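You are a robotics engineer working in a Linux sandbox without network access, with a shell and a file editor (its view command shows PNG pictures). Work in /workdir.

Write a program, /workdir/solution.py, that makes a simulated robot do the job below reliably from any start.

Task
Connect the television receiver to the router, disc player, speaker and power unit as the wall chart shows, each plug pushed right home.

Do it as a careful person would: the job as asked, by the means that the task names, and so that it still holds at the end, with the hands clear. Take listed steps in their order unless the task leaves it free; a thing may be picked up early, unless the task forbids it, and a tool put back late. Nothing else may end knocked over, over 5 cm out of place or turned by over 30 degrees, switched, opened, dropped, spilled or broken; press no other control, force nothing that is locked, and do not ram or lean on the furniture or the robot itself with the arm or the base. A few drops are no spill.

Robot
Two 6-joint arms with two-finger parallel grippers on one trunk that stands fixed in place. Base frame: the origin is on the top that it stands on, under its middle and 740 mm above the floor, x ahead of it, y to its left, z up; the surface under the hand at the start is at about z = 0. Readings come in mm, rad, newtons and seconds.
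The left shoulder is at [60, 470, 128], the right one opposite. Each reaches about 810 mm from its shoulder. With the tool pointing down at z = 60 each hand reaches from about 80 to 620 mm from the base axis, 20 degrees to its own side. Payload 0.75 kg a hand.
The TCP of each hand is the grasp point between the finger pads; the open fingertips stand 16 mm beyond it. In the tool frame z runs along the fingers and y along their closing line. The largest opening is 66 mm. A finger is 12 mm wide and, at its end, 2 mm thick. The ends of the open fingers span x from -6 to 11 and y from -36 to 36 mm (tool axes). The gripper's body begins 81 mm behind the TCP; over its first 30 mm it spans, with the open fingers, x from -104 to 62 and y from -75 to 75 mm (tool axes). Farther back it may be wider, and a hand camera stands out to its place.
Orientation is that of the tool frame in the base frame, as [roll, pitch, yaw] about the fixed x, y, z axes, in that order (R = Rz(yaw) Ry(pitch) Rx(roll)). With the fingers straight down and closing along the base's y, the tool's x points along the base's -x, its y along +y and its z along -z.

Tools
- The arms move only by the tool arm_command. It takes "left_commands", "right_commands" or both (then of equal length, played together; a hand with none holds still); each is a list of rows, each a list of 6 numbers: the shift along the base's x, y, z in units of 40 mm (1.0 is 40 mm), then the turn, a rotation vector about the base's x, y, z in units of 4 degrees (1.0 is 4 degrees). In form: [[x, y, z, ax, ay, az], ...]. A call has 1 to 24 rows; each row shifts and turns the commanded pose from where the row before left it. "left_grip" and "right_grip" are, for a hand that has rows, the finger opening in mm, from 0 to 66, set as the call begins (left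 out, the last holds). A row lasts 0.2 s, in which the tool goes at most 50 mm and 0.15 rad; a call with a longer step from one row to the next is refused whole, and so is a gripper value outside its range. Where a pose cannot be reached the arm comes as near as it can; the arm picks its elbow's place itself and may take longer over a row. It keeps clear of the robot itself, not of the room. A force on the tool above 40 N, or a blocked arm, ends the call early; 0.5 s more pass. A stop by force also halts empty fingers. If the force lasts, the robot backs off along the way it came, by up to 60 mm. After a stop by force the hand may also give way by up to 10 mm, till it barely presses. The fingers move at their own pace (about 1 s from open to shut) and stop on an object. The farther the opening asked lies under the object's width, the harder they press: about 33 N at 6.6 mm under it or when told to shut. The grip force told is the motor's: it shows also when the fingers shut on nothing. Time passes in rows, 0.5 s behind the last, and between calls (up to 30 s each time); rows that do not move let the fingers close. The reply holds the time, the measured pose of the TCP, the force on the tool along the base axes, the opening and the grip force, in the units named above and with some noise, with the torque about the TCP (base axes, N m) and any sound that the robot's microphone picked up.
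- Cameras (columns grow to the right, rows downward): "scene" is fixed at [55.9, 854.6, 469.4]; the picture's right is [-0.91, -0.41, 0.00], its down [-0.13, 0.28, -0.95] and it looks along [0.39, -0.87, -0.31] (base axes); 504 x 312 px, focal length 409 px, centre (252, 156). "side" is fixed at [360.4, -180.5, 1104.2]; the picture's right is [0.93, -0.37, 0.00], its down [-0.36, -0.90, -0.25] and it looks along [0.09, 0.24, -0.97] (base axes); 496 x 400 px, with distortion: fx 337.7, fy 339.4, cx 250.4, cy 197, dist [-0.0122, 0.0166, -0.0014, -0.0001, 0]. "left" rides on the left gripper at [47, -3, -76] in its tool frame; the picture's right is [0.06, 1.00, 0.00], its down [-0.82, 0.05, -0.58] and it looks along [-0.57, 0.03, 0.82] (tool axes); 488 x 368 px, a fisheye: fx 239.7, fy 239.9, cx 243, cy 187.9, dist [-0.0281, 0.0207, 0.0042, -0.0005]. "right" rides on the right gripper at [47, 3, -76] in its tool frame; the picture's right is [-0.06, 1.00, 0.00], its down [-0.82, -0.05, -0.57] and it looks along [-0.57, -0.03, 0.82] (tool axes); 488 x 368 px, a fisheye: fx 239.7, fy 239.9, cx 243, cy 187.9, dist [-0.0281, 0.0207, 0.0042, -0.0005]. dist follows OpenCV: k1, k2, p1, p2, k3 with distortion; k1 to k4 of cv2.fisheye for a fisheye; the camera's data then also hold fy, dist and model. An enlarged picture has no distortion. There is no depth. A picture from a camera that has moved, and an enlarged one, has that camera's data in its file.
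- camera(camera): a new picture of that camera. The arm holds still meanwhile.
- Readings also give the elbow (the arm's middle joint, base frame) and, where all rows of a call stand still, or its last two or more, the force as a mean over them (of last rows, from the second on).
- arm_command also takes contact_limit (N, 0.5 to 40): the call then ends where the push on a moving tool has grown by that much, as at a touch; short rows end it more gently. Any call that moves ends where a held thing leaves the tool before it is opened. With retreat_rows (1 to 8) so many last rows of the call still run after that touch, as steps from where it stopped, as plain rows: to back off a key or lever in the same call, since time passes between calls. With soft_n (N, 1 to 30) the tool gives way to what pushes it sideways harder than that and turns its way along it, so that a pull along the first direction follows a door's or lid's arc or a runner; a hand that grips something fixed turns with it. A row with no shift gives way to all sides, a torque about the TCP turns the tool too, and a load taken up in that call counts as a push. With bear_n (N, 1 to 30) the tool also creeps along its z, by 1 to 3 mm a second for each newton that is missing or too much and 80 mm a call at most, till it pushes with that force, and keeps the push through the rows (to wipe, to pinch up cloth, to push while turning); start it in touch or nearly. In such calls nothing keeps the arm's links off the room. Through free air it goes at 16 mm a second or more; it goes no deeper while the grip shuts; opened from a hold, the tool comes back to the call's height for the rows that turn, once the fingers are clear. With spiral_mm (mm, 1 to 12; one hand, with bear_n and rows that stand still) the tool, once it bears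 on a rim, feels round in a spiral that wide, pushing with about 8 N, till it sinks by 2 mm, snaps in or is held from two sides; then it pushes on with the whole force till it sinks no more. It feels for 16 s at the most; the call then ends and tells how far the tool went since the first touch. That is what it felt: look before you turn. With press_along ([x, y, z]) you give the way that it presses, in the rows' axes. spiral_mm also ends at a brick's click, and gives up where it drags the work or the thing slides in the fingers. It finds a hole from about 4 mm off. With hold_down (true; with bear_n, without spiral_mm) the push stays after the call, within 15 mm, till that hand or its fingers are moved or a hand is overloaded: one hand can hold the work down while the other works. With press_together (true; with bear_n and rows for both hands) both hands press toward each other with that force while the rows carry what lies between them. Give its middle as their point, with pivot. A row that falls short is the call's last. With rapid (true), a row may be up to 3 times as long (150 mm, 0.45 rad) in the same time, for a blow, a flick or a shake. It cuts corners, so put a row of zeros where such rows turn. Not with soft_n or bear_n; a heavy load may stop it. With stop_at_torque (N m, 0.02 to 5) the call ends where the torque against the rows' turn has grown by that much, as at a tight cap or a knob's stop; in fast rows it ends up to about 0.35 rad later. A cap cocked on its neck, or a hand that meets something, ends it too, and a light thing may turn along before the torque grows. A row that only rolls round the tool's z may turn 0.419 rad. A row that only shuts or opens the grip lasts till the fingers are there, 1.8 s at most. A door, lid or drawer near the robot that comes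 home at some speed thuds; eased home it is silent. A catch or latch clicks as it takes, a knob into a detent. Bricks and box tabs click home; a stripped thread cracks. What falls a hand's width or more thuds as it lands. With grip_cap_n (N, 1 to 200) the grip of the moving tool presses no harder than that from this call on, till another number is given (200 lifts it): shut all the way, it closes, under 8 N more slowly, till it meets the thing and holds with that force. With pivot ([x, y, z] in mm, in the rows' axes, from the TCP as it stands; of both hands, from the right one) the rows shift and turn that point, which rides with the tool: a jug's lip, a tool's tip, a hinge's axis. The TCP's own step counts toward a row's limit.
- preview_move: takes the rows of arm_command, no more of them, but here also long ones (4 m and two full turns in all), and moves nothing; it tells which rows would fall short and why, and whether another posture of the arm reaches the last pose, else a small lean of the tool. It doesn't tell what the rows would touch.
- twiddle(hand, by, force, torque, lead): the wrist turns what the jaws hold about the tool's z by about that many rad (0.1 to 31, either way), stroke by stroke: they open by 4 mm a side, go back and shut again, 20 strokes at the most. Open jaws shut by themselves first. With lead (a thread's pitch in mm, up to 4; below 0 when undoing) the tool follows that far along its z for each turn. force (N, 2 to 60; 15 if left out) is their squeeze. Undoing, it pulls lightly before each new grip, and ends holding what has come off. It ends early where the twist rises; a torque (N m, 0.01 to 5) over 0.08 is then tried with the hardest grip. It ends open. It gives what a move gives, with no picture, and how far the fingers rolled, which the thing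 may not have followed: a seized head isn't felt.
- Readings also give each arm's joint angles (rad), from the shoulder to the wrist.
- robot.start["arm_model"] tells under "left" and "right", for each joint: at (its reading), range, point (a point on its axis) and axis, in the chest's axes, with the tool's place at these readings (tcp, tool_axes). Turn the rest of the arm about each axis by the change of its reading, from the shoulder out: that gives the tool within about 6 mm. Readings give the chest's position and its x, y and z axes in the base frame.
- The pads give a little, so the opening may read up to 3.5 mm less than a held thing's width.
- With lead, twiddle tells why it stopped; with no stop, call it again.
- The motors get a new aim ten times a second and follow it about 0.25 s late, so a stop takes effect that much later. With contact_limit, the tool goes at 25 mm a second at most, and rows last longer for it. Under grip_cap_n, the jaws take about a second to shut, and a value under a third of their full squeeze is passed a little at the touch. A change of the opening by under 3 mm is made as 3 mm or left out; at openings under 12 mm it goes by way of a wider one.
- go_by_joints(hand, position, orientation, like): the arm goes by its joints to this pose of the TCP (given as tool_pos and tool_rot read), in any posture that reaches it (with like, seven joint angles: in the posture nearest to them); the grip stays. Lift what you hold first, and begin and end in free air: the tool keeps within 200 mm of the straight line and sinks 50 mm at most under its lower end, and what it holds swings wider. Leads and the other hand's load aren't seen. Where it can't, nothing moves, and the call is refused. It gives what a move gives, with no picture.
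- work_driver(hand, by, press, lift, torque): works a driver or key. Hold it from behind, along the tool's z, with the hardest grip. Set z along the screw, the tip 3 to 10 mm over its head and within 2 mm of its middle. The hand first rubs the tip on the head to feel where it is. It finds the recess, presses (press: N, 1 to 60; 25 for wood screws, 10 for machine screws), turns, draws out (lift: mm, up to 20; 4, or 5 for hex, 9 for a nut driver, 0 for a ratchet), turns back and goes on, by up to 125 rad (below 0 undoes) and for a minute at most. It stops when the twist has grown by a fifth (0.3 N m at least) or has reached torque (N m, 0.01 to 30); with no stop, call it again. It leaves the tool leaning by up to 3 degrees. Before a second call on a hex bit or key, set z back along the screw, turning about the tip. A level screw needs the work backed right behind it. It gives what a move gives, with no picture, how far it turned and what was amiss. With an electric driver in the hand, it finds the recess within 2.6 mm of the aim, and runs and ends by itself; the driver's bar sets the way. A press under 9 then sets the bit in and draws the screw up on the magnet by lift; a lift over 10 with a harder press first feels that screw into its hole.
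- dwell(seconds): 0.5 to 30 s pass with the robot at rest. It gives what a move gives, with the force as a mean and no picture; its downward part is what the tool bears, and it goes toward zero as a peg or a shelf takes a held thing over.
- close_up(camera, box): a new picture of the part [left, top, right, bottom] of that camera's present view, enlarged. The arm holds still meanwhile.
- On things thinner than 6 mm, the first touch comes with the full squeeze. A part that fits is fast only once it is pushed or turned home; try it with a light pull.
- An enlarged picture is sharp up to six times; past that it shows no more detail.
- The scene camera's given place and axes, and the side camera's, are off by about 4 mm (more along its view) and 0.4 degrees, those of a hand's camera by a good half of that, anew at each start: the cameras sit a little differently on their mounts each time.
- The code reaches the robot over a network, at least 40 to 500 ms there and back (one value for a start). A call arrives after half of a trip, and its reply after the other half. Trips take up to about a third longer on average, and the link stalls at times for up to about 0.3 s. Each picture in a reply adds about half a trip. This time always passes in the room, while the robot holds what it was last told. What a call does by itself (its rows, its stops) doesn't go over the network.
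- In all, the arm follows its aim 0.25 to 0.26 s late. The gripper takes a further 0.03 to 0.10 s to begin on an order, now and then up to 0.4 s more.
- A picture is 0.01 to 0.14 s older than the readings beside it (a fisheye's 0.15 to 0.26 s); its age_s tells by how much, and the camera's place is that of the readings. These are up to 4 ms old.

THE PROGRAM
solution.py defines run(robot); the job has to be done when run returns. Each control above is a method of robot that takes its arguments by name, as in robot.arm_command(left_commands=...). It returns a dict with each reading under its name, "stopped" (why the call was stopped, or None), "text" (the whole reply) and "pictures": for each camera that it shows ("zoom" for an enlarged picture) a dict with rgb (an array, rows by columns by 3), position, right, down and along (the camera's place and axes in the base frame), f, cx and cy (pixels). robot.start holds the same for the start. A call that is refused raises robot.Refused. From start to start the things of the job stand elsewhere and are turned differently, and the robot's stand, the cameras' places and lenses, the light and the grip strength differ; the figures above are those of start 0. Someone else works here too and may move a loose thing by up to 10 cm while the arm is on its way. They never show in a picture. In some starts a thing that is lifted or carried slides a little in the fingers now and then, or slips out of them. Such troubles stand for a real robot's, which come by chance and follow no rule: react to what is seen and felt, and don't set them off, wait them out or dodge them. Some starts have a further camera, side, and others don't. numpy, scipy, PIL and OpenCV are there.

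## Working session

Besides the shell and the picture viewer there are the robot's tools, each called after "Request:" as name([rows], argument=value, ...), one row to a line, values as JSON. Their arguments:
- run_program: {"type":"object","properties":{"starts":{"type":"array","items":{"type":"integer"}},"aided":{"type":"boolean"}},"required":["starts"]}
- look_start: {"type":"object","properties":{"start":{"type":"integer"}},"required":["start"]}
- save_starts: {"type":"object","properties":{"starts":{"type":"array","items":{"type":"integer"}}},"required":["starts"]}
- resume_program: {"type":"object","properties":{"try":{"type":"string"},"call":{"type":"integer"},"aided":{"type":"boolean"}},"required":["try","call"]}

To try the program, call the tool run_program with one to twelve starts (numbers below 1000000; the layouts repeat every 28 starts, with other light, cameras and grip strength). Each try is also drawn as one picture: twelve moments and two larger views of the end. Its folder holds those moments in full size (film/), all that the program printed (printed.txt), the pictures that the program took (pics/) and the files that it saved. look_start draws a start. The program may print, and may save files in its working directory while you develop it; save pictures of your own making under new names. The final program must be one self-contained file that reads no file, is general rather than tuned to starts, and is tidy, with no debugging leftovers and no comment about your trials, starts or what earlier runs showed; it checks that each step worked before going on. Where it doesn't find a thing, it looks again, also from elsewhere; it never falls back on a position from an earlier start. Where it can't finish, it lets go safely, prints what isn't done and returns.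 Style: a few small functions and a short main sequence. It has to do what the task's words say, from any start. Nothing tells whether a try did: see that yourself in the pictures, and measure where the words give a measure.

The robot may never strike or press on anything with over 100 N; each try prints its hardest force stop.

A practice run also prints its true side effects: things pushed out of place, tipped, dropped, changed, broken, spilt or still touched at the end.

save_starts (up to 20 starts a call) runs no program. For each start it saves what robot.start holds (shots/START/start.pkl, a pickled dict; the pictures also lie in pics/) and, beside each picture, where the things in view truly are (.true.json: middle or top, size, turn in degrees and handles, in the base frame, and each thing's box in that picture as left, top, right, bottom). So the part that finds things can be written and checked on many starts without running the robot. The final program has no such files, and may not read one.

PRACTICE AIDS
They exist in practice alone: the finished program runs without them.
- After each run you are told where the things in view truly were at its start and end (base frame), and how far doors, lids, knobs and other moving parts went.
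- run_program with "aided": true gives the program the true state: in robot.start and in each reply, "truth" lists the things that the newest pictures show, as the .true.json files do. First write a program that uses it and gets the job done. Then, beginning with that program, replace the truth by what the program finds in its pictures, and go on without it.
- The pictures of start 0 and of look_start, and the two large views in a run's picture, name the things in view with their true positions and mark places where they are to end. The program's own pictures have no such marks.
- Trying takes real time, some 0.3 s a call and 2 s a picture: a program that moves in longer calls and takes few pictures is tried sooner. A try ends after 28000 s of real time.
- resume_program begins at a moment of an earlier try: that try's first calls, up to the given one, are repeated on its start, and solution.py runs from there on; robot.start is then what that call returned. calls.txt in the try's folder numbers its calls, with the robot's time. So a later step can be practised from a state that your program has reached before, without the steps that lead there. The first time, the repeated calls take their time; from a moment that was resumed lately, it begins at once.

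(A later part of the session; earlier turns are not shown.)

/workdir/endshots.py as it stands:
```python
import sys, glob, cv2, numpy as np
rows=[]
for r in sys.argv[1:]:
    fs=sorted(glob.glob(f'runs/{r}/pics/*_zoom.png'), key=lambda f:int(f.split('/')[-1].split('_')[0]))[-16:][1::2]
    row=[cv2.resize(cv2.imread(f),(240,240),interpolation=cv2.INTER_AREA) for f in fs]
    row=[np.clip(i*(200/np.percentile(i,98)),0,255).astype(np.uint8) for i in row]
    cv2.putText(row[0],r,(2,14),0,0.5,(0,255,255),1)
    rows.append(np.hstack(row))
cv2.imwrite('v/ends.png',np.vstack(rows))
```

View /workdir/v/a.png

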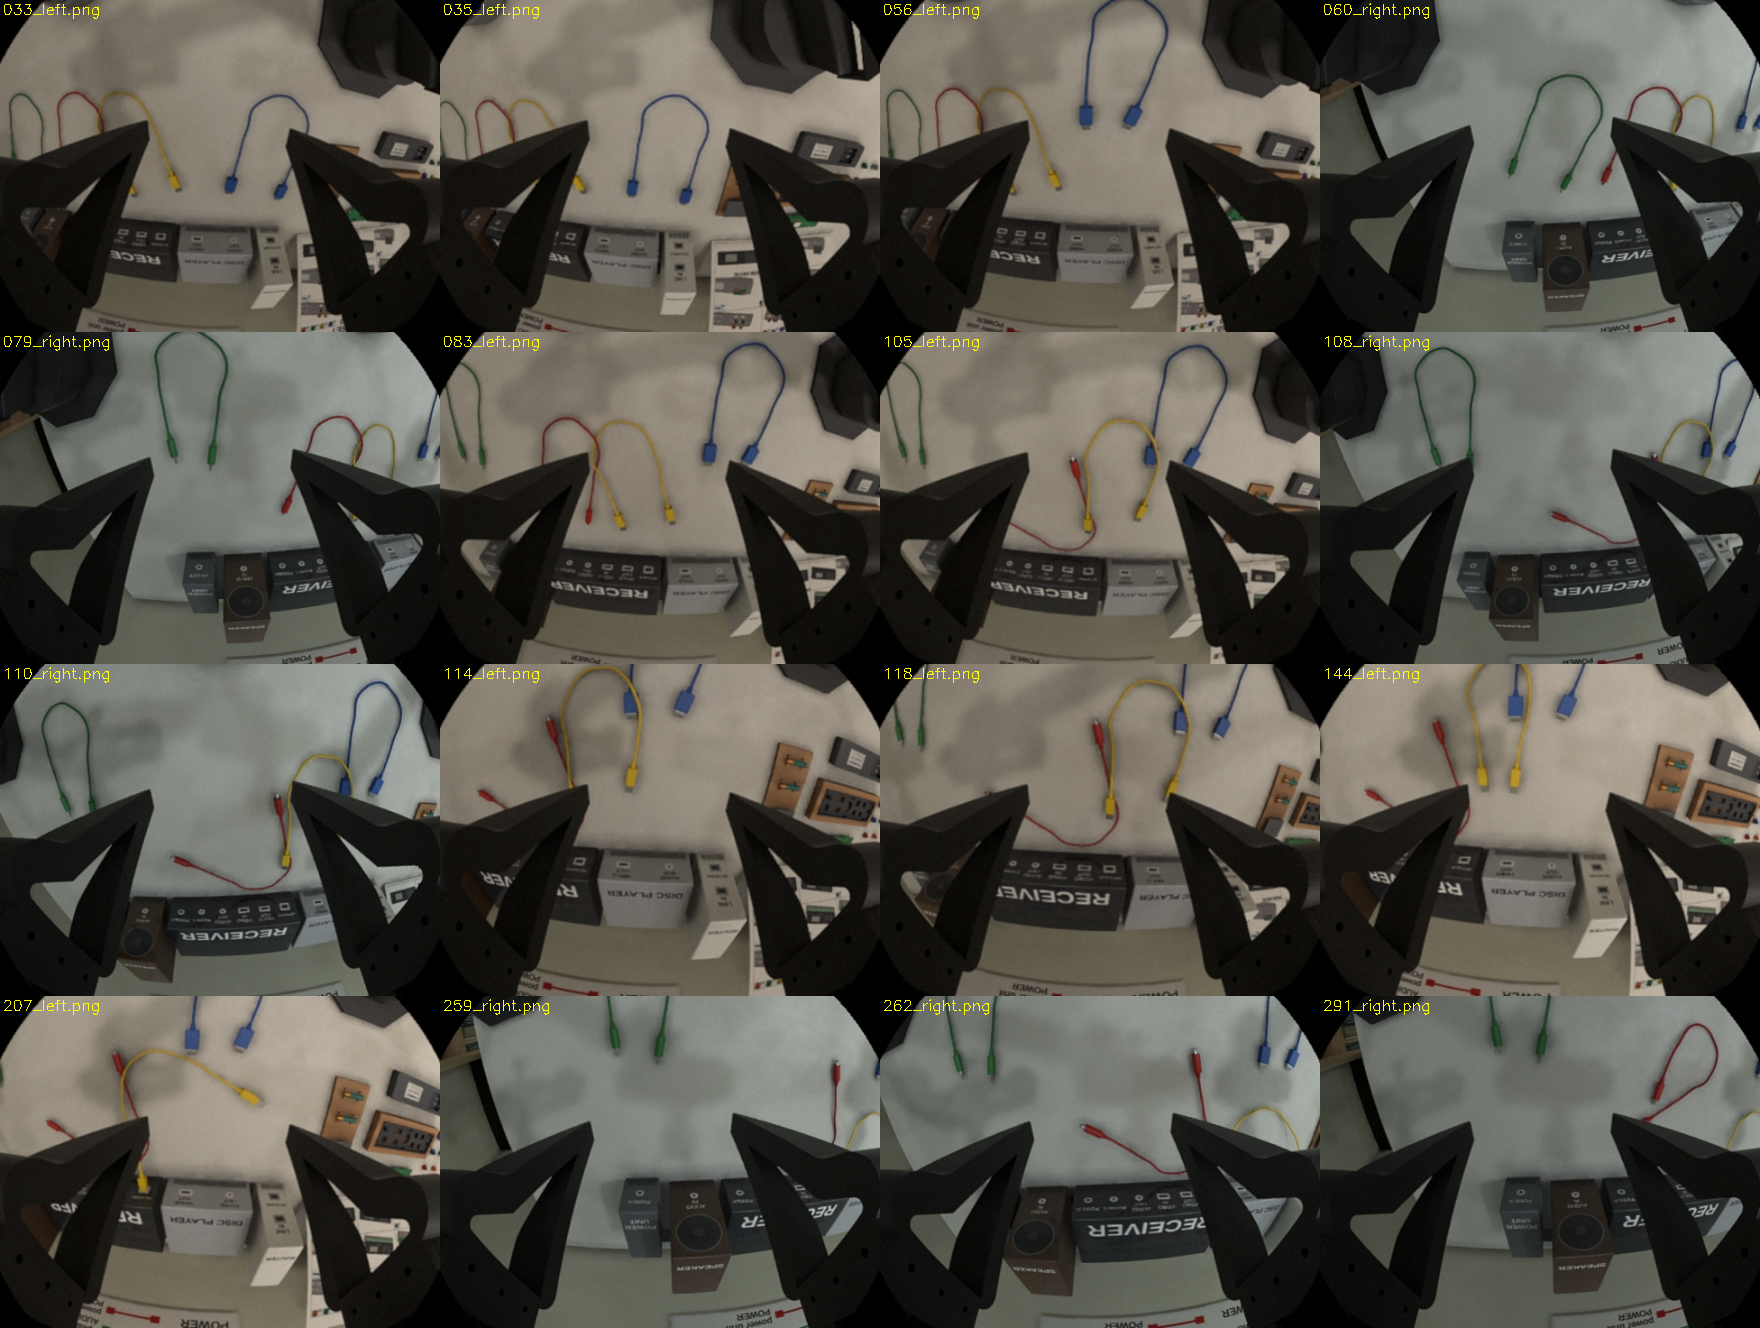

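View /workdir/v/ends.png

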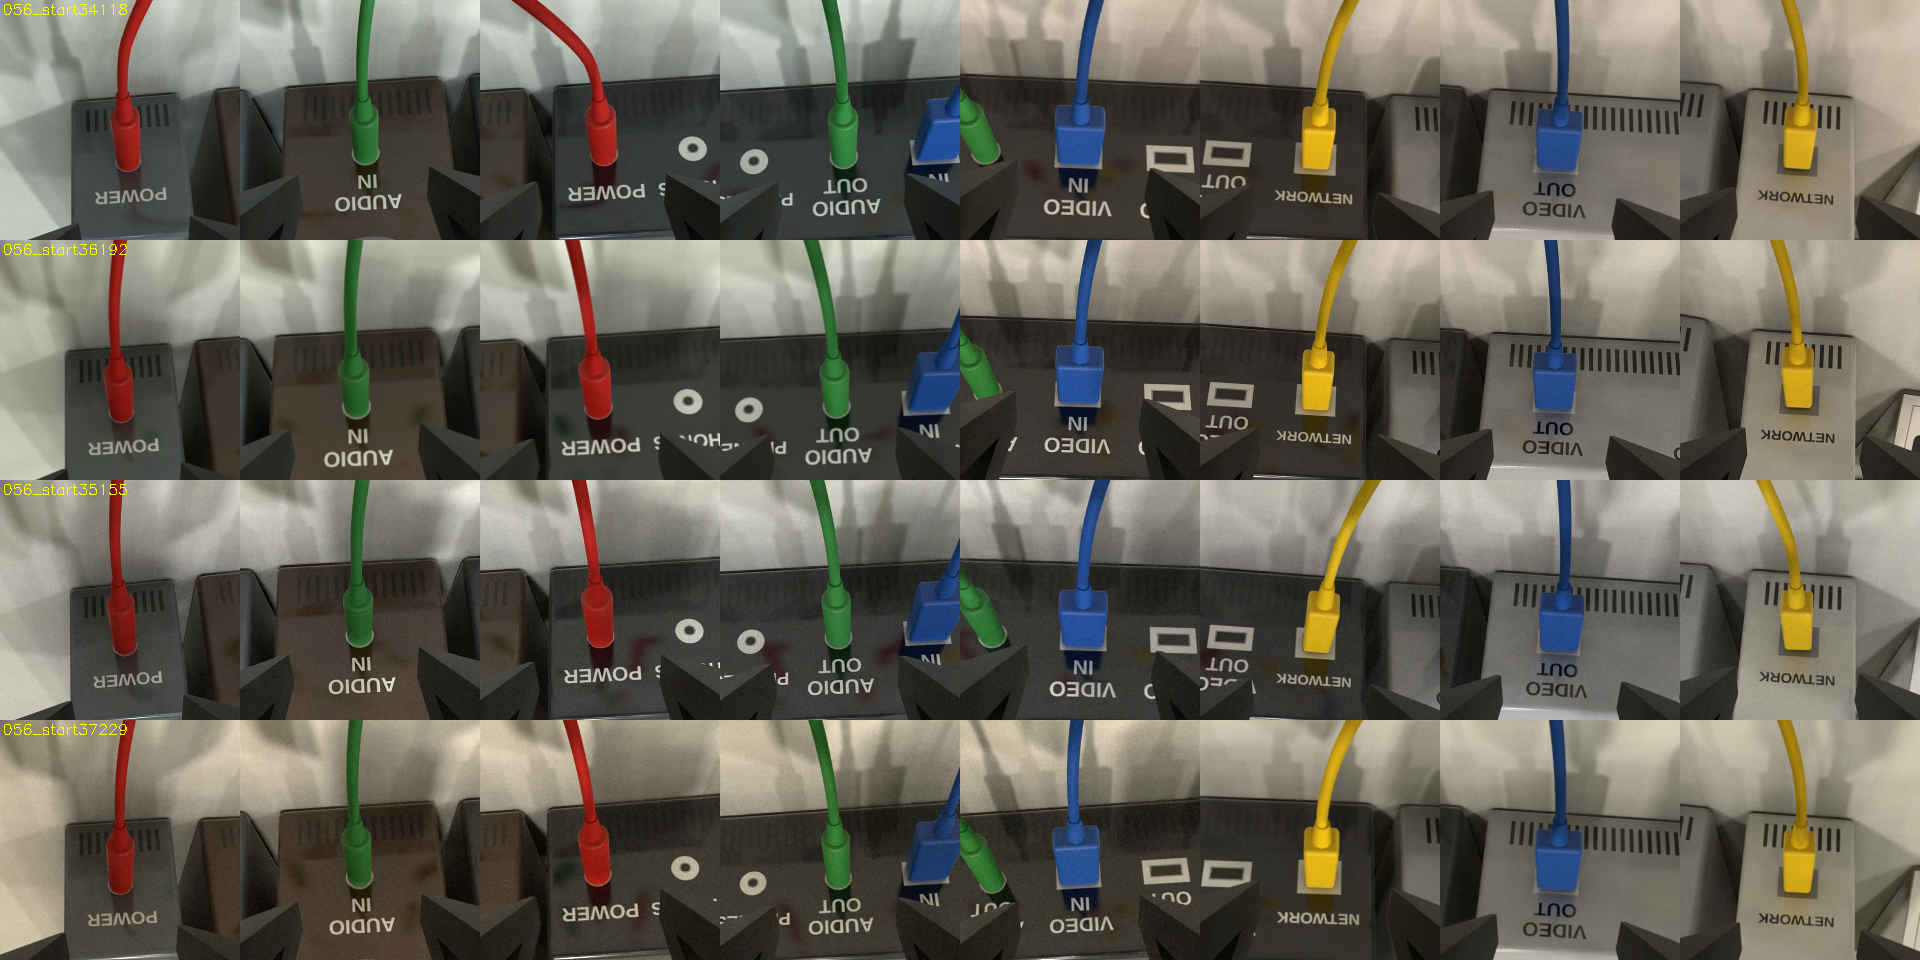

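Request:
run_program(starts=[39303,40340,41377,42414,43451,44488,45525,46562,47599,50414], aided=false)

```text
start 39303: the program ran to its end; ended at 945 s after 585 calls; force stops 0; side effects: none; picture: runs/057_start39303/film.png
truly, at the start (base frame, mm): network lead middle [292.0, 63.0, 3.0]; network plug middle [367.0, 165.0, 7.0], turned -61.0 degrees; network plug middle [418.0, 75.0, 7.0], turned -60.0 degrees; video lead middle [301.0, 305.0, 3.0]; video plug middle [391.0, 392.0, 6.0], turned -71.0 degrees; video plug middle [426.0, 294.0, 6.0], turned -71.0 degrees; audio lead middle [231.0, -124.0, 3.0]; audio plug middle [337.0, -52.0, 6.0], turned -80.0 degrees; audio plug middle [355.0, -155.0, 6.0], turned -80.0 degrees; power lead middle [325.0, -120.0, 4.0]; power plug middle [436.0, -55.0, 7.0], turned -88.0 degrees; power plug middle [440.0, -159.0, 7.0], turned -88.0 degrees; speaker middle [574.0, -192.0, 85.0], turned -90.0 degrees; receiver middle [574.0, 5.0, 45.0], turned -90.0 degrees; power unit middle [541.0, -306.0, 45.0], turned -107.0 degrees; disc player middle [574.0, 238.0, 43.0], turned -90.0 degrees
truly, at the end (base frame, mm): network lead middle [388.0, 240.0, 22.0]; network plug middle [486.0, 362.0, 45.0], turned -90.0 degrees; network plug middle [486.0, 118.0, 45.0], turned -90.0 degrees; video lead middle [377.0, 113.0, 22.0]; video plug middle [484.0, 197.0, 45.0], turned -90.0 degrees; video plug middle [484.0, 28.0, 44.0], turned -90.0 degrees; audio lead middle [377.0, -106.0, 23.0]; audio plug middle [487.0, -18.0, 45.0], turned -90.0 degrees; audio plug middle [486.0, -192.0, 45.0], turned -90.0 degrees; power lead middle [378.0, -201.0, 22.0]; power plug middle [484.0, -108.0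, 45.0], turned -89.0 degrees; power plug middle [481.0, -301.0, 45.0], turned -103.0 degrees; copper-ended battery middle [295.0, 475.0, 13.0], turned -90.0 degrees; copper-ended battery middle [340.0, 475.0, 13.0], turned -90.0 degrees; battery rest middle [355.0, 475.0, 9.0], turned -90.0 degrees; battery lid middle [405.0, 475.0, 18.0], turned -90.0 degrees

start 40340: the program ran to its end; ended at 969 s after 584 calls; force stops 0; side effects: none; picture: runs/057_start40340/film.png
truly, at the start (base frame, mm): network lead middle [316.0, 135.0, 3.0]; network plug middle [431.0, 188.0, 7.0], turned -89.0 degrees; network plug middle [432.0, 84.0, 7.0], turned -89.0 degrees; video lead middle [249.0, 239.0, 3.0]; video plug middle [330.0, 334.0, 6.0], turned -65.0 degrees; video plug middle [374.0, 240.0, 6.0], turned -65.0 degrees; audio lead middle [257.0, -214.0, 3.0]; audio plug middle [380.0, -179.0, 6.0], turned -98.0 degrees; audio plug middle [365.0, -282.0, 6.0], turned -98.0 degrees; power lead middle [326.0, -24.0, 3.0]; power plug middle [451.0, -14.0, 7.0], turned -110.0 degrees; power plug middle [415.0, -112.0, 7.0], turned -110.0 degrees; disc player middle [574.0, 238.0, 43.0], turned -90.0 degrees; router middle [565.0, 369.0, 80.0], turned -88.0 degrees; speaker middle [574.0, -192.0, 85.0], turned -90.0 degrees; copper-ended battery middle [295.0, 475.0, 13.0], turned -90.0 degrees
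truly, at the end (base frame, mm): network lead middle [384.0, 240.0, 22.0]; network plug middle [478.0, 366.0, 45.0], turned -88.0 degrees; network plug middle [486.0, 118.0, 45.0], turned -91.0 degrees; video lead middle [376.0, 113.0, 22.0]; video plug middle [484.0, 197.0, 45.0], turned -89.0 degrees; video plug middle [484.0, 27.0, 45.0], turned -90.0 degrees; audio lead middle [377.0, -105.0, 23.0]; audio plug middle [487.0, -17.0, 45.0], turned -90.0 degrees; audio plug middle [486.0, -192.0, 45.0], turned -90.0 degrees; power lead middle [378.0, -197.0, 23.0]; power plug middle [484.0, -108.0, 45.0], turned -89.0 degrees; power plug middle [484.0, -290.0, 45.0], turned -91.0 degrees; copper-ended battery middle [295.0, 475.0, 13.0], turned -90.0 degrees; copper-ended battery middle [340.0, 475.0, 13.0], turned -90.0 degrees; battery rest middle [355.0, 475.0, 9.0], turned -90.0 degrees; battery lid middle [405.0, 475.0, 18.0], turned -90.0 degrees

start 41377: the program ran to its end; ended at 929 s after 571 calls; force stops 0; side effects: none; picture: runs/057_start41377/film.png
truly, at the start (base frame, mm): network lead middle [320.0, 136.0, 3.0]; network plug middle [433.0, 194.0, 7.0], turned -87.0 degrees; network plug middle [439.0, 90.0, 7.0], turned -87.0 degrees; video lead middle [271.0, 355.0, 3.0]; video plug middle [392.0, 389.0, 6.0], turned -99.0 degrees; video plug middle [375.0, 286.0, 6.0], turned -99.0 degrees; audio lead middle [307.0, -241.0, 3.0]; audio plug middle [389.0, -143.0, 6.0], turned -64.0 degrees; audio plug middle [435.0, -237.0, 6.0], turned -64.0 degrees; power lead middle [294.0, -52.0, 3.0]; power plug middle [394.0, 24.0, 7.0], turned -77.0 degrees; power plug middle [417.0, -77.0, 7.0], turned -77.0 degrees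; disc player middle [574.0, 238.0, 43.0], turned -90.0 degrees; router middle [544.0, 374.0, 80.0], turned -86.0 degrees; speaker middle [574.0, -192.0, 85.0], turned -90.0 degrees; copper-ended battery middle [295.0, 475.0, 13.0], turned -90.0 degrees
truly, at the end (base frame, mm): network lead middle [377.0, 237.0, 22.0]; network plug middle [460.0, 369.0, 45.0], turned -86.0 degrees; network plug middle [486.0, 118.0, 45.0], turned -91.0 degrees; video lead middle [376.0, 112.0, 23.0]; video plug middle [483.0, 197.0, 45.0], turned -89.0 degrees; video plug middle [484.0, 28.0, 45.0], turned -90.0 degrees; audio lead middle [376.0, -105.0, 23.0]; audio plug middle [487.0, -18.0, 44.0], turned -89.0 degrees; audio plug middle [485.0, -192.0, 45.0], turned -90.0 degrees; power lead middle [378.0, -197.0, 22.0]; power plug middle [485.0, -108.0, 45.0], turned -90.0 degrees; power plug middle [484.0, -291.0, 45.0], turned -90.0 degrees; copper-ended battery middle [295.0, 475.0, 13.0], turned -90.0 degrees; copper-ended battery middle [340.0, 475.0, 13.0], turned -90.0 degrees; battery rest middle [355.0, 475.0, 9.0], turned -90.0 degrees; battery lid middle [405.0, 475.0, 18.0], turned -90.0 degrees
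trouble: the left arm can't take up a lead at [203. 364.]

start 42414: the program ran to its end; ended at 1002 s after 562 calls; force stops 0; side effects: none; picture: runs/057_start42414/film.png
truly, at the start (base frame, mm): network lead middle [301.0, 108.0, 3.0]; network plug middle [407.0, 178.0, 7.0], turned -81.0 degrees; network plug middle [424.0, 75.0, 7.0], turned -81.0 degrees; video lead middle [234.0, 316.0, 3.0]; video plug middle [358.0, 333.0, 6.0], turned -107.0 degrees; video plug middle [329.0, 234.0, 6.0], turned -107.0 degrees; audio lead middle [224.0, -189.0, 3.0]; audio plug middle [349.0, -164.0, 6.0], turned -103.0 degrees; audio plug middle [326.0, -265.0, 6.0], turned -103.0 degrees; power lead middle [280.0, -27.0, 3.0]; power plug middle [401.0, 8.0, 7.0], turned -99.0 degrees; power plug middle [385.0, -95.0, 7.0], turned -99.0 degrees; speaker middle [574.0, -192.0, 85.0], turned -90.0 degrees; disc player middle [574.0, 238.0, 43.0], turned -90.0 degrees; receiver middle [574.0, 5.0, 45.0], turned -90.0 degrees; power unit middle [562.0, -283.0, 45.0], turned -90.0 degrees
truly, at the end (base frame, mm): network lead middle [387.0, 241.0, 22.0]; network plug middle [485.0, 362.0, 45.0], turned -90.0 degrees; network plug middle [485.0, 118.0, 45.0], turned -93.0 degrees; video lead middle [376.0, 113.0, 23.0]; video plug middle [483.0, 197.0, 45.0], turned -90.0 degrees; video plug middle [484.0, 28.0, 45.0], turned -90.0 degrees; audio lead middle [377.0, -105.0, 23.0]; audio plug middle [487.0, -17.0, 45.0], turned -90.0 degrees; audio plug middle [487.0, -192.0, 45.0], turned -90.0 degrees; power lead middle [377.0, -194.0, 22.0]; power plug middle [485.0, -108.0, 45.0], turned -89.0 degrees; power plug middle [483.0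, -284.0, 45.0], turned -90.0 degrees; copper-ended battery middle [295.0, 475.0, 13.0], turned -90.0 degrees; copper-ended battery middle [340.0, 475.0, 13.0], turned -90.0 degrees; battery rest middle [355.0, 475.0, 9.0], turned -90.0 degrees; battery lid middle [405.0, 475.0, 18.0], turned -90.0 degrees

start 43451: the program ran to its end; ended at 1036 s after 575 calls; force stops 0; side effects: none; picture: runs/057_start43451/film.png
truly, at the start (base frame, mm): network lead middle [236.0, 20.0, 3.0]; network plug middle [330.0, 108.0, 7.0], turned -73.0 degrees; network plug middle [362.0, 6.0, 7.0], turned -73.0 degrees; video lead middle [214.0, 137.0, 4.0]; video plug middle [331.0, 163.0, 6.0], turned -103.0 degrees; video plug middle [317.0, 56.0, 6.0], turned -107.0 degrees; audio lead middle [268.0, -264.0, 4.0]; audio plug middle [385.0, -212.0, 6.0], turned -90.0 degrees; audio plug middle [384.0, -316.0, 6.0], turned -89.0 degrees; power lead middle [276.0, -205.0, 3.0]; power plug middle [389.0, -149.0, 7.0], turned -88.0 degrees; power plug middle [392.0, -253.0, 7.0], turned -88.0 degrees; speaker middle [524.0, -242.0, 85.0], turned -90.0 degrees; disc player middle [524.0, 188.0, 43.0], turned -90.0 degrees; receiver middle [524.0, -45.0, 45.0], turned -90.0 degrees; router middle [508.0, 319.0, 80.0], turned -89.0 degrees
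truly, at the end (base frame, mm): network lead middle [340.0, 194.0, 22.0]; network plug middle [436.0, 320.0, 45.0], turned -89.0 degrees; network plug middle [436.0, 68.0, 45.0], turned -90.0 degrees; video lead middle [326.0, 64.0, 22.0]; video plug middle [433.0, 148.0, 45.0], turned -90.0 degrees; video plug middle [434.0, -22.0, 45.0], turned -90.0 degrees; audio lead middle [327.0, -155.0, 24.0]; audio plug middle [437.0, -67.0, 45.0], turned -90.0 degrees; audio plug middle [437.0, -242.0, 45.0], turned -90.0 degrees; power lead middle [328.0, -249.0, 22.0]; power plug middle [434.0, -157.0, 45.0], turned -89.0 degrees; power plug middle [433.0, -345.0, 45.0], turned -91.0 degrees; copper-ended battery middle [290.0, 425.0, 13.0], turned -90.0 degrees; copper-ended battery middle [245.0, 425.0, 13.0], turned -90.0 degrees; battery lid middle [355.0, 425.0, 18.0], turned -90.0 degrees; battery rest middle [305.0, 425.0, 9.0], turned -90.0 degrees

start 44488: the program ran to its end; ended at 973 s after 563 calls; force stops 0; side effects: none; picture: runs/057_start44488/film.png
truly, at the start (base frame, mm): network lead middle [290.0, 25.0, 4.0]; network plug middle [397.0, 93.0, 7.0], turned -82.0 degrees; network plug middle [412.0, -10.0, 7.0], turned -82.0 degrees; video lead middle [195.0, 52.0, 3.0]; video plug middle [298.0, 125.0, 6.0], turned -79.0 degrees; video plug middle [317.0, 22.0, 6.0], turned -79.0 degrees; audio lead middle [177.0, -202.0, 3.0]; audio plug middle [286.0, -135.0, 6.0], turned -83.0 degrees; audio plug middle [299.0, -239.0, 6.0], turned -82.0 degrees; power lead middle [306.0, -103.0, 5.0]; power plug middle [430.0, -115.0, 7.0], turned -120.0 degrees; power plug middle [377.0, -205.0, 7.0], turned -120.0 degrees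; disc player middle [574.0, 138.0, 43.0], turned -90.0 degrees; router middle [574.0, 262.0, 80.0], turned -90.0 degrees; receiver middle [574.0, -95.0, 45.0], turned -90.0 degrees; speaker middle [574.0, -292.0, 85.0], turned -90.0 degrees
truly, at the end (base frame, mm): network lead middle [388.0, 140.0, 22.0]; network plug middle [486.0, 262.0, 44.0], turned -90.0 degrees; network plug middle [486.0, 18.0, 45.0], turned -90.0 degrees; video lead middle [376.0, 16.0, 22.0]; video plug middle [483.0, 98.0, 45.0], turned -90.0 degrees; video plug middle [484.0, -72.0, 45.0], turned -90.0 degrees; audio lead middle [377.0, -205.0, 23.0]; audio plug middle [486.0, -117.0, 45.0], turned -90.0 degrees; audio plug middle [487.0, -292.0, 45.0], turned -90.0 degrees; power lead middle [377.0, -295.0, 23.0]; power plug middle [483.0, -207.0, 45.0], turned -90.0 degrees; power plug middle [483.0, -382.0, 45.0], turned -91.0 degrees; copper-ended battery middle [295.0, 375.0, 13.0], turned -90.0 degrees; copper-ended battery middle [340.0, 375.0, 13.0], turned -90.0 degrees; battery rest middle [355.0, 375.0, 9.0], turned -90.0 degrees; battery lid middle [405.0, 375.0, 18.0], turned -90.0 degrees

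start 45525: the program ran to its end; ended at 936 s after 570 calls; force stops 0; side effects: none; picture: runs/057_start45525/film.png
truly, at the start (base frame, mm): network lead middle [284.0, 69.0, 4.0]; network plug middle [388.0, 147.0, 7.0], turned -76.0 degrees; network plug middle [407.0, 45.0, 7.0], turned -75.0 degrees; video lead middle [279.0, 226.0, 3.0]; video plug middle [365.0, 318.0, 6.0], turned -68.0 degrees; video plug middle [404.0, 222.0, 6.0], turned -68.0 degrees; audio lead middle [207.0, -60.0, 4.0]; audio plug middle [339.0, -49.0, 6.0], turned -105.0 degrees; audio plug middle [296.0, -145.0, 6.0], turned -109.0 degrees; power lead middle [310.0, -17.0, 3.0]; power plug middle [435.0, -26.0, 7.0], turned -117.0 degrees; power plug middle [385.0, -117.0, 7.0], turned -119.0 degrees; speaker middle [574.0, -192.0, 85.0], turned -90.0 degrees; receiver middle [574.0, 5.0, 45.0], turned -90.0 degrees; power unit middle [574.0, -282.0, 45.0], turned -90.0 degrees; disc player middle [574.0, 238.0, 43.0], turned -90.0 degrees
truly, at the end (base frame, mm): network lead middle [389.0, 244.0, 22.0]; network plug middle [485.0, 373.0, 45.0], turned -86.0 degrees; network plug middle [485.0, 118.0, 45.0], turned -92.0 degrees; video lead middle [376.0, 113.0, 22.0]; video plug middle [484.0, 197.0, 45.0], turned -90.0 degrees; video plug middle [484.0, 27.0, 45.0], turned -90.0 degrees; audio lead middle [377.0, -106.0, 23.0]; audio plug middle [487.0, -18.0, 45.0], turned -90.0 degrees; audio plug middle [487.0, -192.0, 45.0], turned -90.0 degrees; power lead middle [377.0, -194.0, 23.0]; power plug middle [485.0, -108.0, 45.0], turned -90.0 degrees; power plug middle [484.0, -282.0, 45.0], turned -90.0 degrees; copper-ended battery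 middle [295.0, 475.0, 13.0], turned -90.0 degrees; copper-ended battery middle [340.0, 475.0, 13.0], turned -90.0 degrees; battery rest middle [355.0, 475.0, 9.0], turned -90.0 degrees; battery lid middle [405.0, 475.0, 18.0], turned -90.0 degrees

start 46562: the program ran to its end; ended at 971 s after 569 calls; force stops 0; side effects: none; picture: runs/057_start46562/film.png
truly, at the start (base frame, mm): network lead middle [303.0, 133.0, 3.0]; network plug middle [428.0, 173.0, 7.0], turned -91.0 degrees; network plug middle [409.0, 76.0, 7.0], turned -97.0 degrees; video lead middle [294.0, 270.0, 3.0]; video plug middle [398.0, 338.0, 6.0], turned -76.0 degrees; video plug middle [415.0, 240.0, 6.0], turned -86.0 degrees; audio lead middle [293.0, -239.0, 3.0]; audio plug middle [402.0, -174.0, 6.0], turned -84.0 degrees; audio plug middle [414.0, -277.0, 6.0], turned -84.0 degrees; power lead middle [295.0, -86.0, 3.0]; power plug middle [410.0, -36.0, 7.0], turned -91.0 degrees; power plug middle [408.0, -140.0, 7.0], turned -91.0 degrees; disc player middle [574.0, 238.0, 43.0], turned -90.0 degrees; router middle [574.0, 362.0, 80.0], turned -90.0 degrees; speaker middle [574.0, -192.0, 85.0], turned -90.0 degrees; receiver middle [574.0, 5.0, 45.0], turned -90.0 degrees
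truly, at the end (base frame, mm): network lead middle [387.0, 240.0, 22.0]; network plug middle [485.0, 362.0, 45.0], turned -90.0 degrees; network plug middle [486.0, 118.0, 45.0], turned -91.0 degrees; video lead middle [376.0, 113.0, 22.0]; video plug middle [484.0, 197.0, 45.0], turned -90.0 degrees; video plug middle [484.0, 28.0, 45.0], turned -90.0 degrees; audio lead middle [376.0, -106.0, 22.0]; audio plug middle [485.0, -18.0, 45.0], turned -90.0 degrees; audio plug middle [486.0, -192.0, 45.0], turned -90.0 degrees; power lead middle [377.0, -197.0, 22.0]; power plug middle [484.0, -108.0, 45.0], turned -89.0 degrees; power plug middle [483.0, -288.0, 45.0], turned -90.0 degrees; copper-ended battery middle [295.0, 475.0, 13.0], turned -90.0 degrees; copper-ended battery middle [340.0, 475.0, 13.0], turned -90.0 degrees; battery rest middle [355.0, 475.0, 9.0], turned -90.0 degrees; battery lid middle [405.0, 475.0, 18.0], turned -90.0 degrees

start 47599: the program ran to its end; ended at 1010 s after 590 calls; force stops 0; side effects: none; picture: runs/057_start47599/film.png
truly, at the start (base frame, mm): network lead middle [309.0, 80.0, 5.0]; network plug middle [407.0, 162.0, 7.0], turned -74.0 degrees; network plug middle [434.0, 61.0, 7.0], turned -74.0 degrees; video lead middle [251.0, 235.0, 3.0]; video plug middle [325.0, 336.0, 6.0], turned -60.0 degrees; video plug middle [376.0, 246.0, 6.0], turned -60.0 degrees; audio lead middle [255.0, -219.0, 3.0]; audio plug middle [379.0, -190.0, 6.0], turned -101.0 degrees; audio plug middle [359.0, -293.0, 6.0], turned -101.0 degrees; power lead middle [301.0, -1.0, 3.0]; power plug middle [425.0, -21.0, 7.0], turned -121.0 degrees; power plug middle [368.0, -107.0, 7.0], turned -124.0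 degrees; speaker middle [574.0, -192.0, 85.0], turned -90.0 degrees; disc player middle [574.0, 238.0, 43.0], turned -90.0 degrees; receiver middle [574.0, 5.0, 45.0], turned -90.0 degrees; power unit middle [547.0, -298.0, 45.0], turned -97.0 degrees
truly, at the end (base frame, mm): network lead middle [389.0, 242.0, 22.0]; network plug middle [486.0, 362.0, 44.0], turned -90.0 degrees; network plug middle [486.0, 118.0, 45.0], turned -90.0 degrees; video lead middle [376.0, 113.0, 22.0]; video plug middle [483.0, 197.0, 45.0], turned -90.0 degrees; video plug middle [484.0, 28.0, 44.0], turned -90.0 degrees; audio lead middle [377.0, -105.0, 23.0]; audio plug middle [486.0, -17.0, 45.0], turned -91.0 degrees; audio plug middle [486.0, -192.0, 45.0], turned -90.0 degrees; power lead middle [377.0, -194.0, 23.0]; power plug middle [485.0, -108.0, 45.0], turned -90.0 degrees; power plug middle [482.0, -292.0, 45.0], turned -97.0 degrees; copper-ended battery middle [295.0, 475.0, 13.0], turned -90.0 degrees; copper-ended battery middle [340.0, 475.0, 13.0], turned -90.0 degrees; battery rest middle [355.0, 475.0, 9.0], turned -90.0 degrees; battery lid middle [405.0, 475.0, 18.0], turned -90.0 degrees

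start 50414: the program ran to its end; ended at 1395 s after 654 calls; force stops 0; side effects: none; picture: runs/057_start50414/film.png
truly, at the start (base frame, mm): network lead middle [271.0, 72.0, 4.0]; network plug middle [371.0, 153.0, 7.0], turned -72.0 degrees; network plug middle [394.0, 57.0, 7.0], turned -74.0 degrees; video lead middle [266.0, 327.0, 3.0]; video plug middle [386.0, 364.0, 6.0], turned -97.0 degrees; video plug middle [372.0, 261.0, 6.0], turned -97.0 degrees; audio lead middle [250.0, -188.0, 3.0]; audio plug middle [377.0, -186.0, 6.0], turned -113.0 degrees; audio plug middle [336.0, -282.0, 6.0], turned -113.0 degrees; power lead middle [264.0, -31.0, 4.0]; power plug middle [388.0, -7.0, 7.0], turned -104.0 degrees; power plug middle [363.0, -108.0, 7.0], turned -104.0 degrees; speaker middle [574.0, -192.0, 85.0], turned -90.0 degrees; power unit middle [563.0, -288.0, 45.0], turned -91.0 degrees; receiver middle [574.0, 5.0, 45.0], turned -90.0 degrees; disc player middle [574.0, 238.0, 43.0], turned -90.0 degrees
truly, at the end (base frame, mm): network lead middle [388.0, 240.0, 21.0]; network plug middle [486.0, 362.0, 44.0], turned -90.0 degrees; network plug middle [485.0, 118.0, 45.0], turned -91.0 degrees; video lead middle [377.0, 113.0, 22.0]; video plug middle [484.0, 197.0, 45.0], turned -90.0 degrees; video plug middle [484.0, 28.0, 45.0], turned -90.0 degrees; audio lead middle [377.0, -105.0, 23.0]; audio plug middle [487.0, -18.0, 45.0], turned -90.0 degrees; audio plug middle [487.0, -193.0, 45.0], turned -90.0 degrees; power lead middle [456.0, -204.0, 30.0]; power plug middle [484.0, -107.0, 45.0], turned 89.0 degrees; power plug middle [484.0, -289.0, 45.0], turned 89.0 degrees; copper-ended battery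 middle [295.0, 475.0, 13.0], turned -90.0 degrees; copper-ended battery middle [340.0, 475.0, 13.0], turned -90.0 degrees; battery rest middle [355.0, 475.0, 9.0], turned -90.0 degrees; battery lid middle [405.0, 475.0, 18.0], turned -90.0 degrees
trouble: the right arm can't take up a lead at [422. 113.]
```

```bash
cd /workdir && python endshots.py 057_start39303 057_start40340 057_start41377 057_start47599 057_start50414; cat runs/05[567]_*/printed.txt; cmp solution.py runs/057_start50414/solution.py && echo same
```

```text
trouble: the right arm can't take up a lead at [473.  90.]
trouble: the left arm can't take up a lead at [129. 333.]
trouble: the left arm can't take up a lead at [203. 364.]
trouble: the right arm can't take up a lead at [422. 113.]
same
```

View /workdir/v/ends.png

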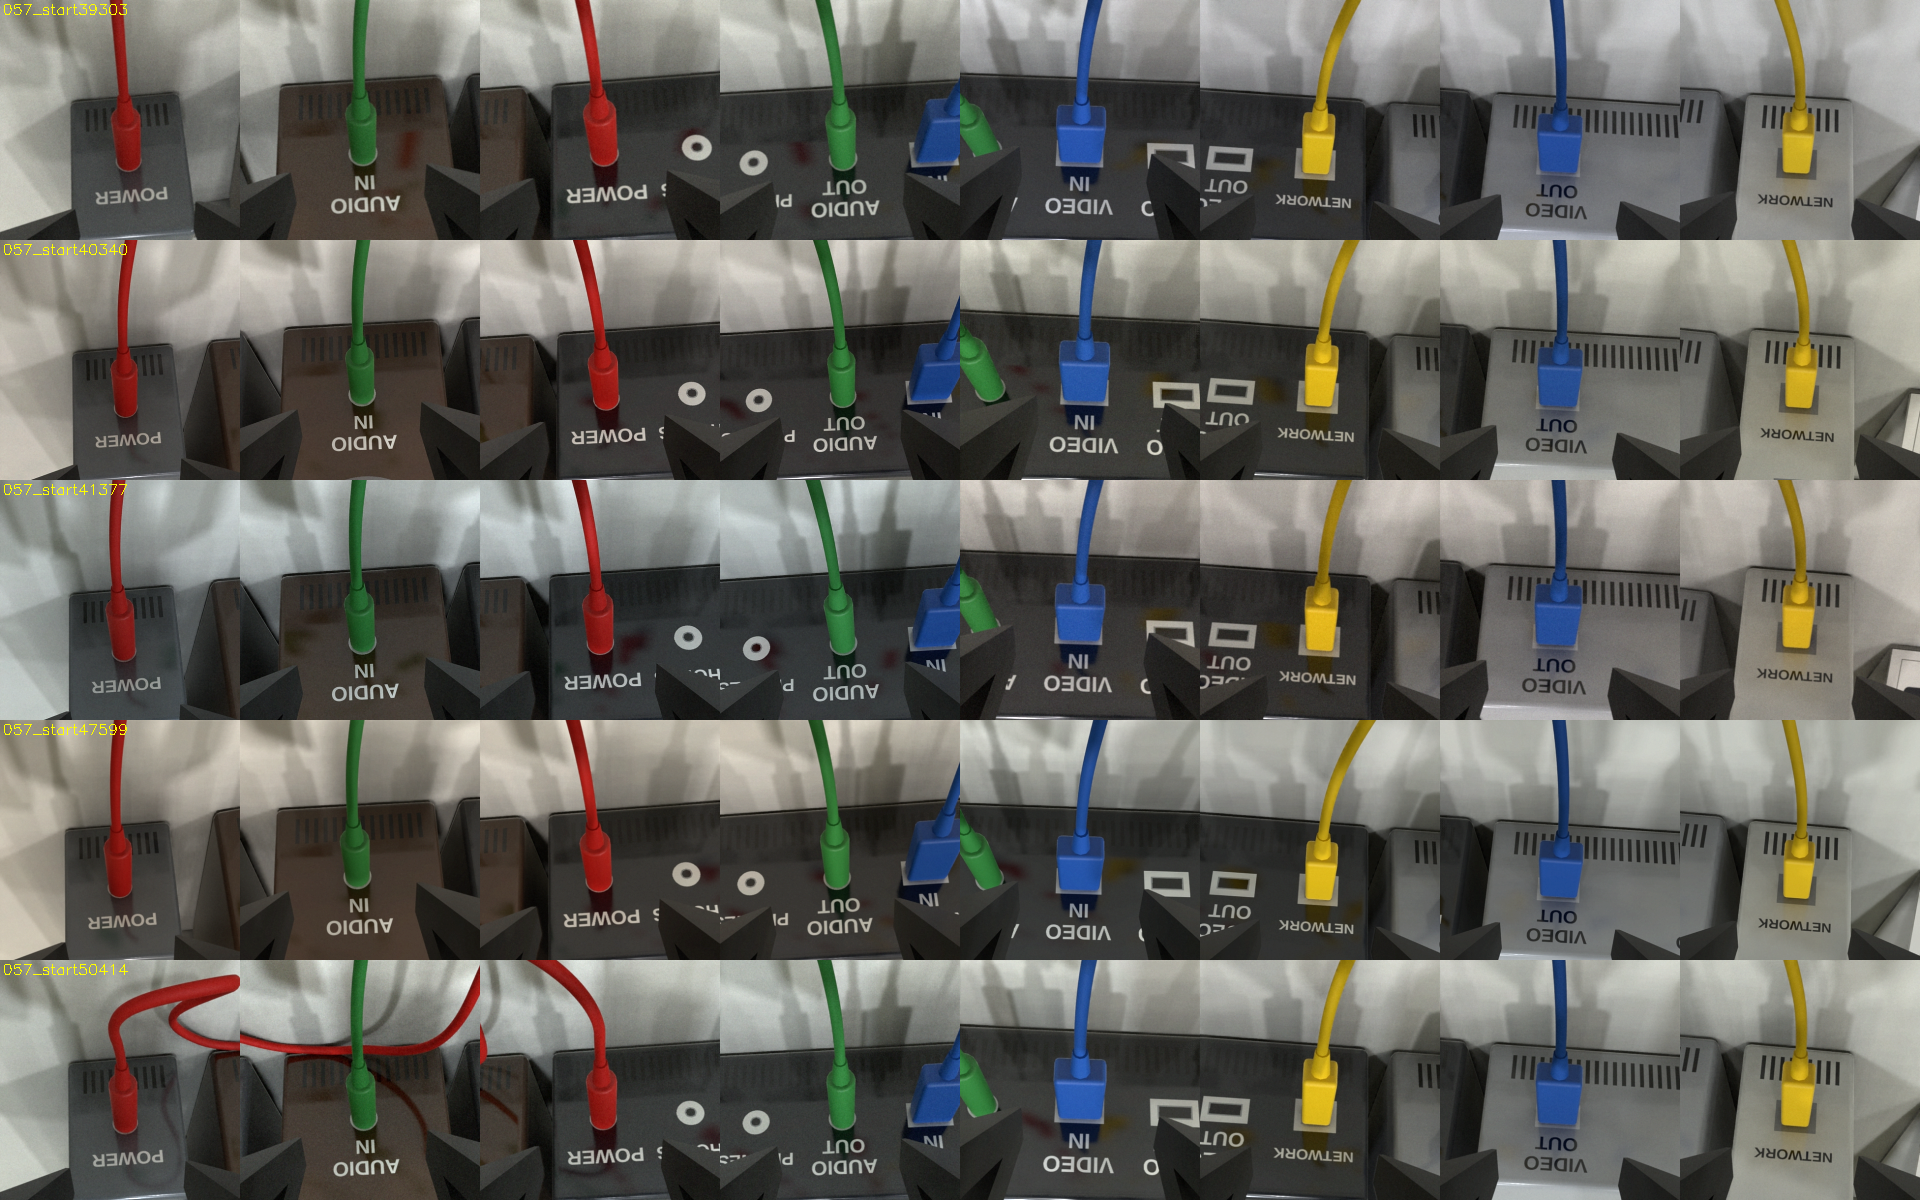

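View /workdir/runs/057_start50414/film.png

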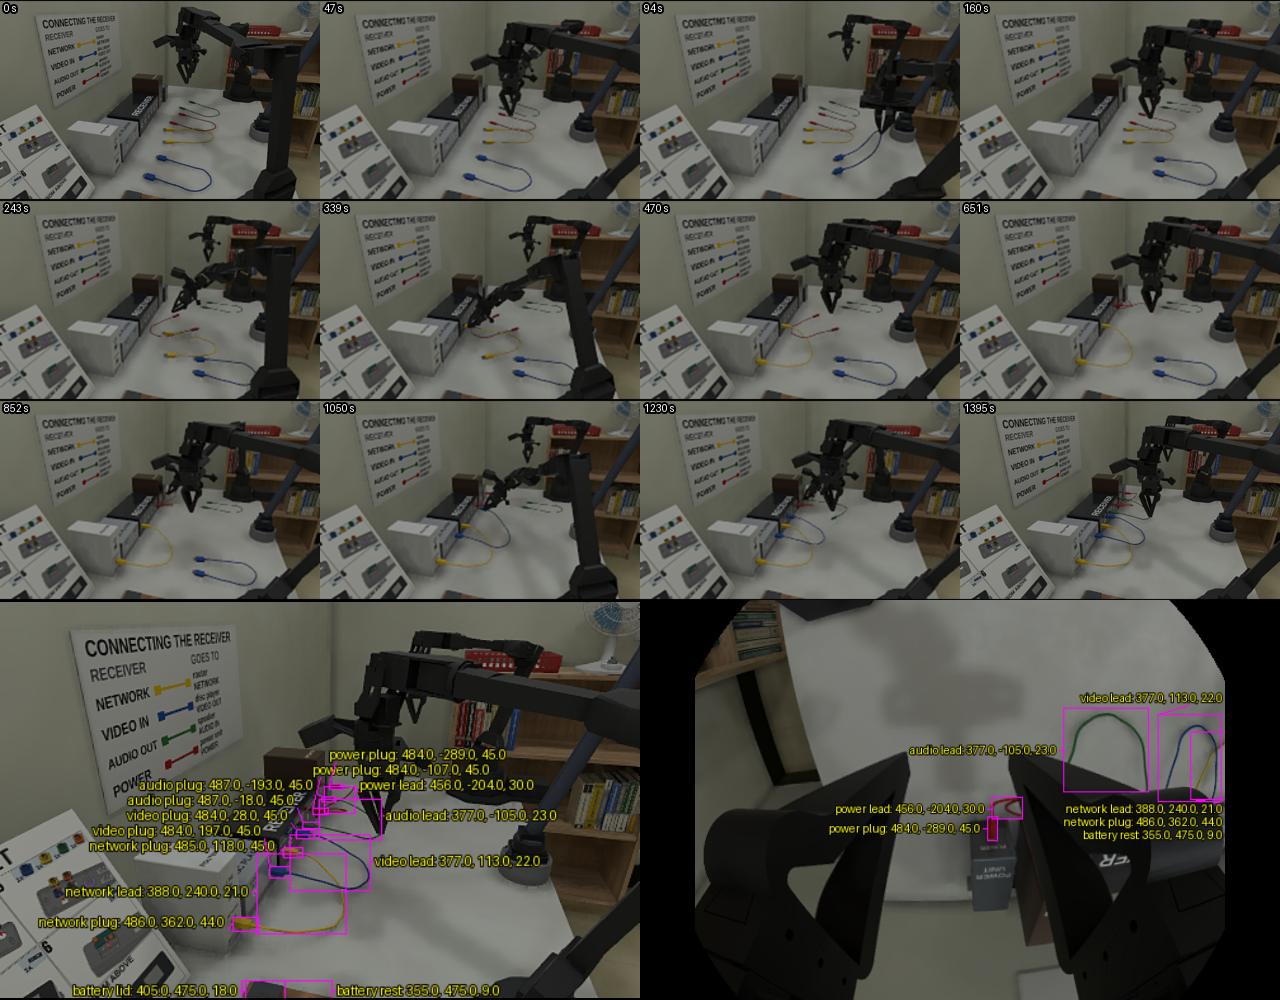

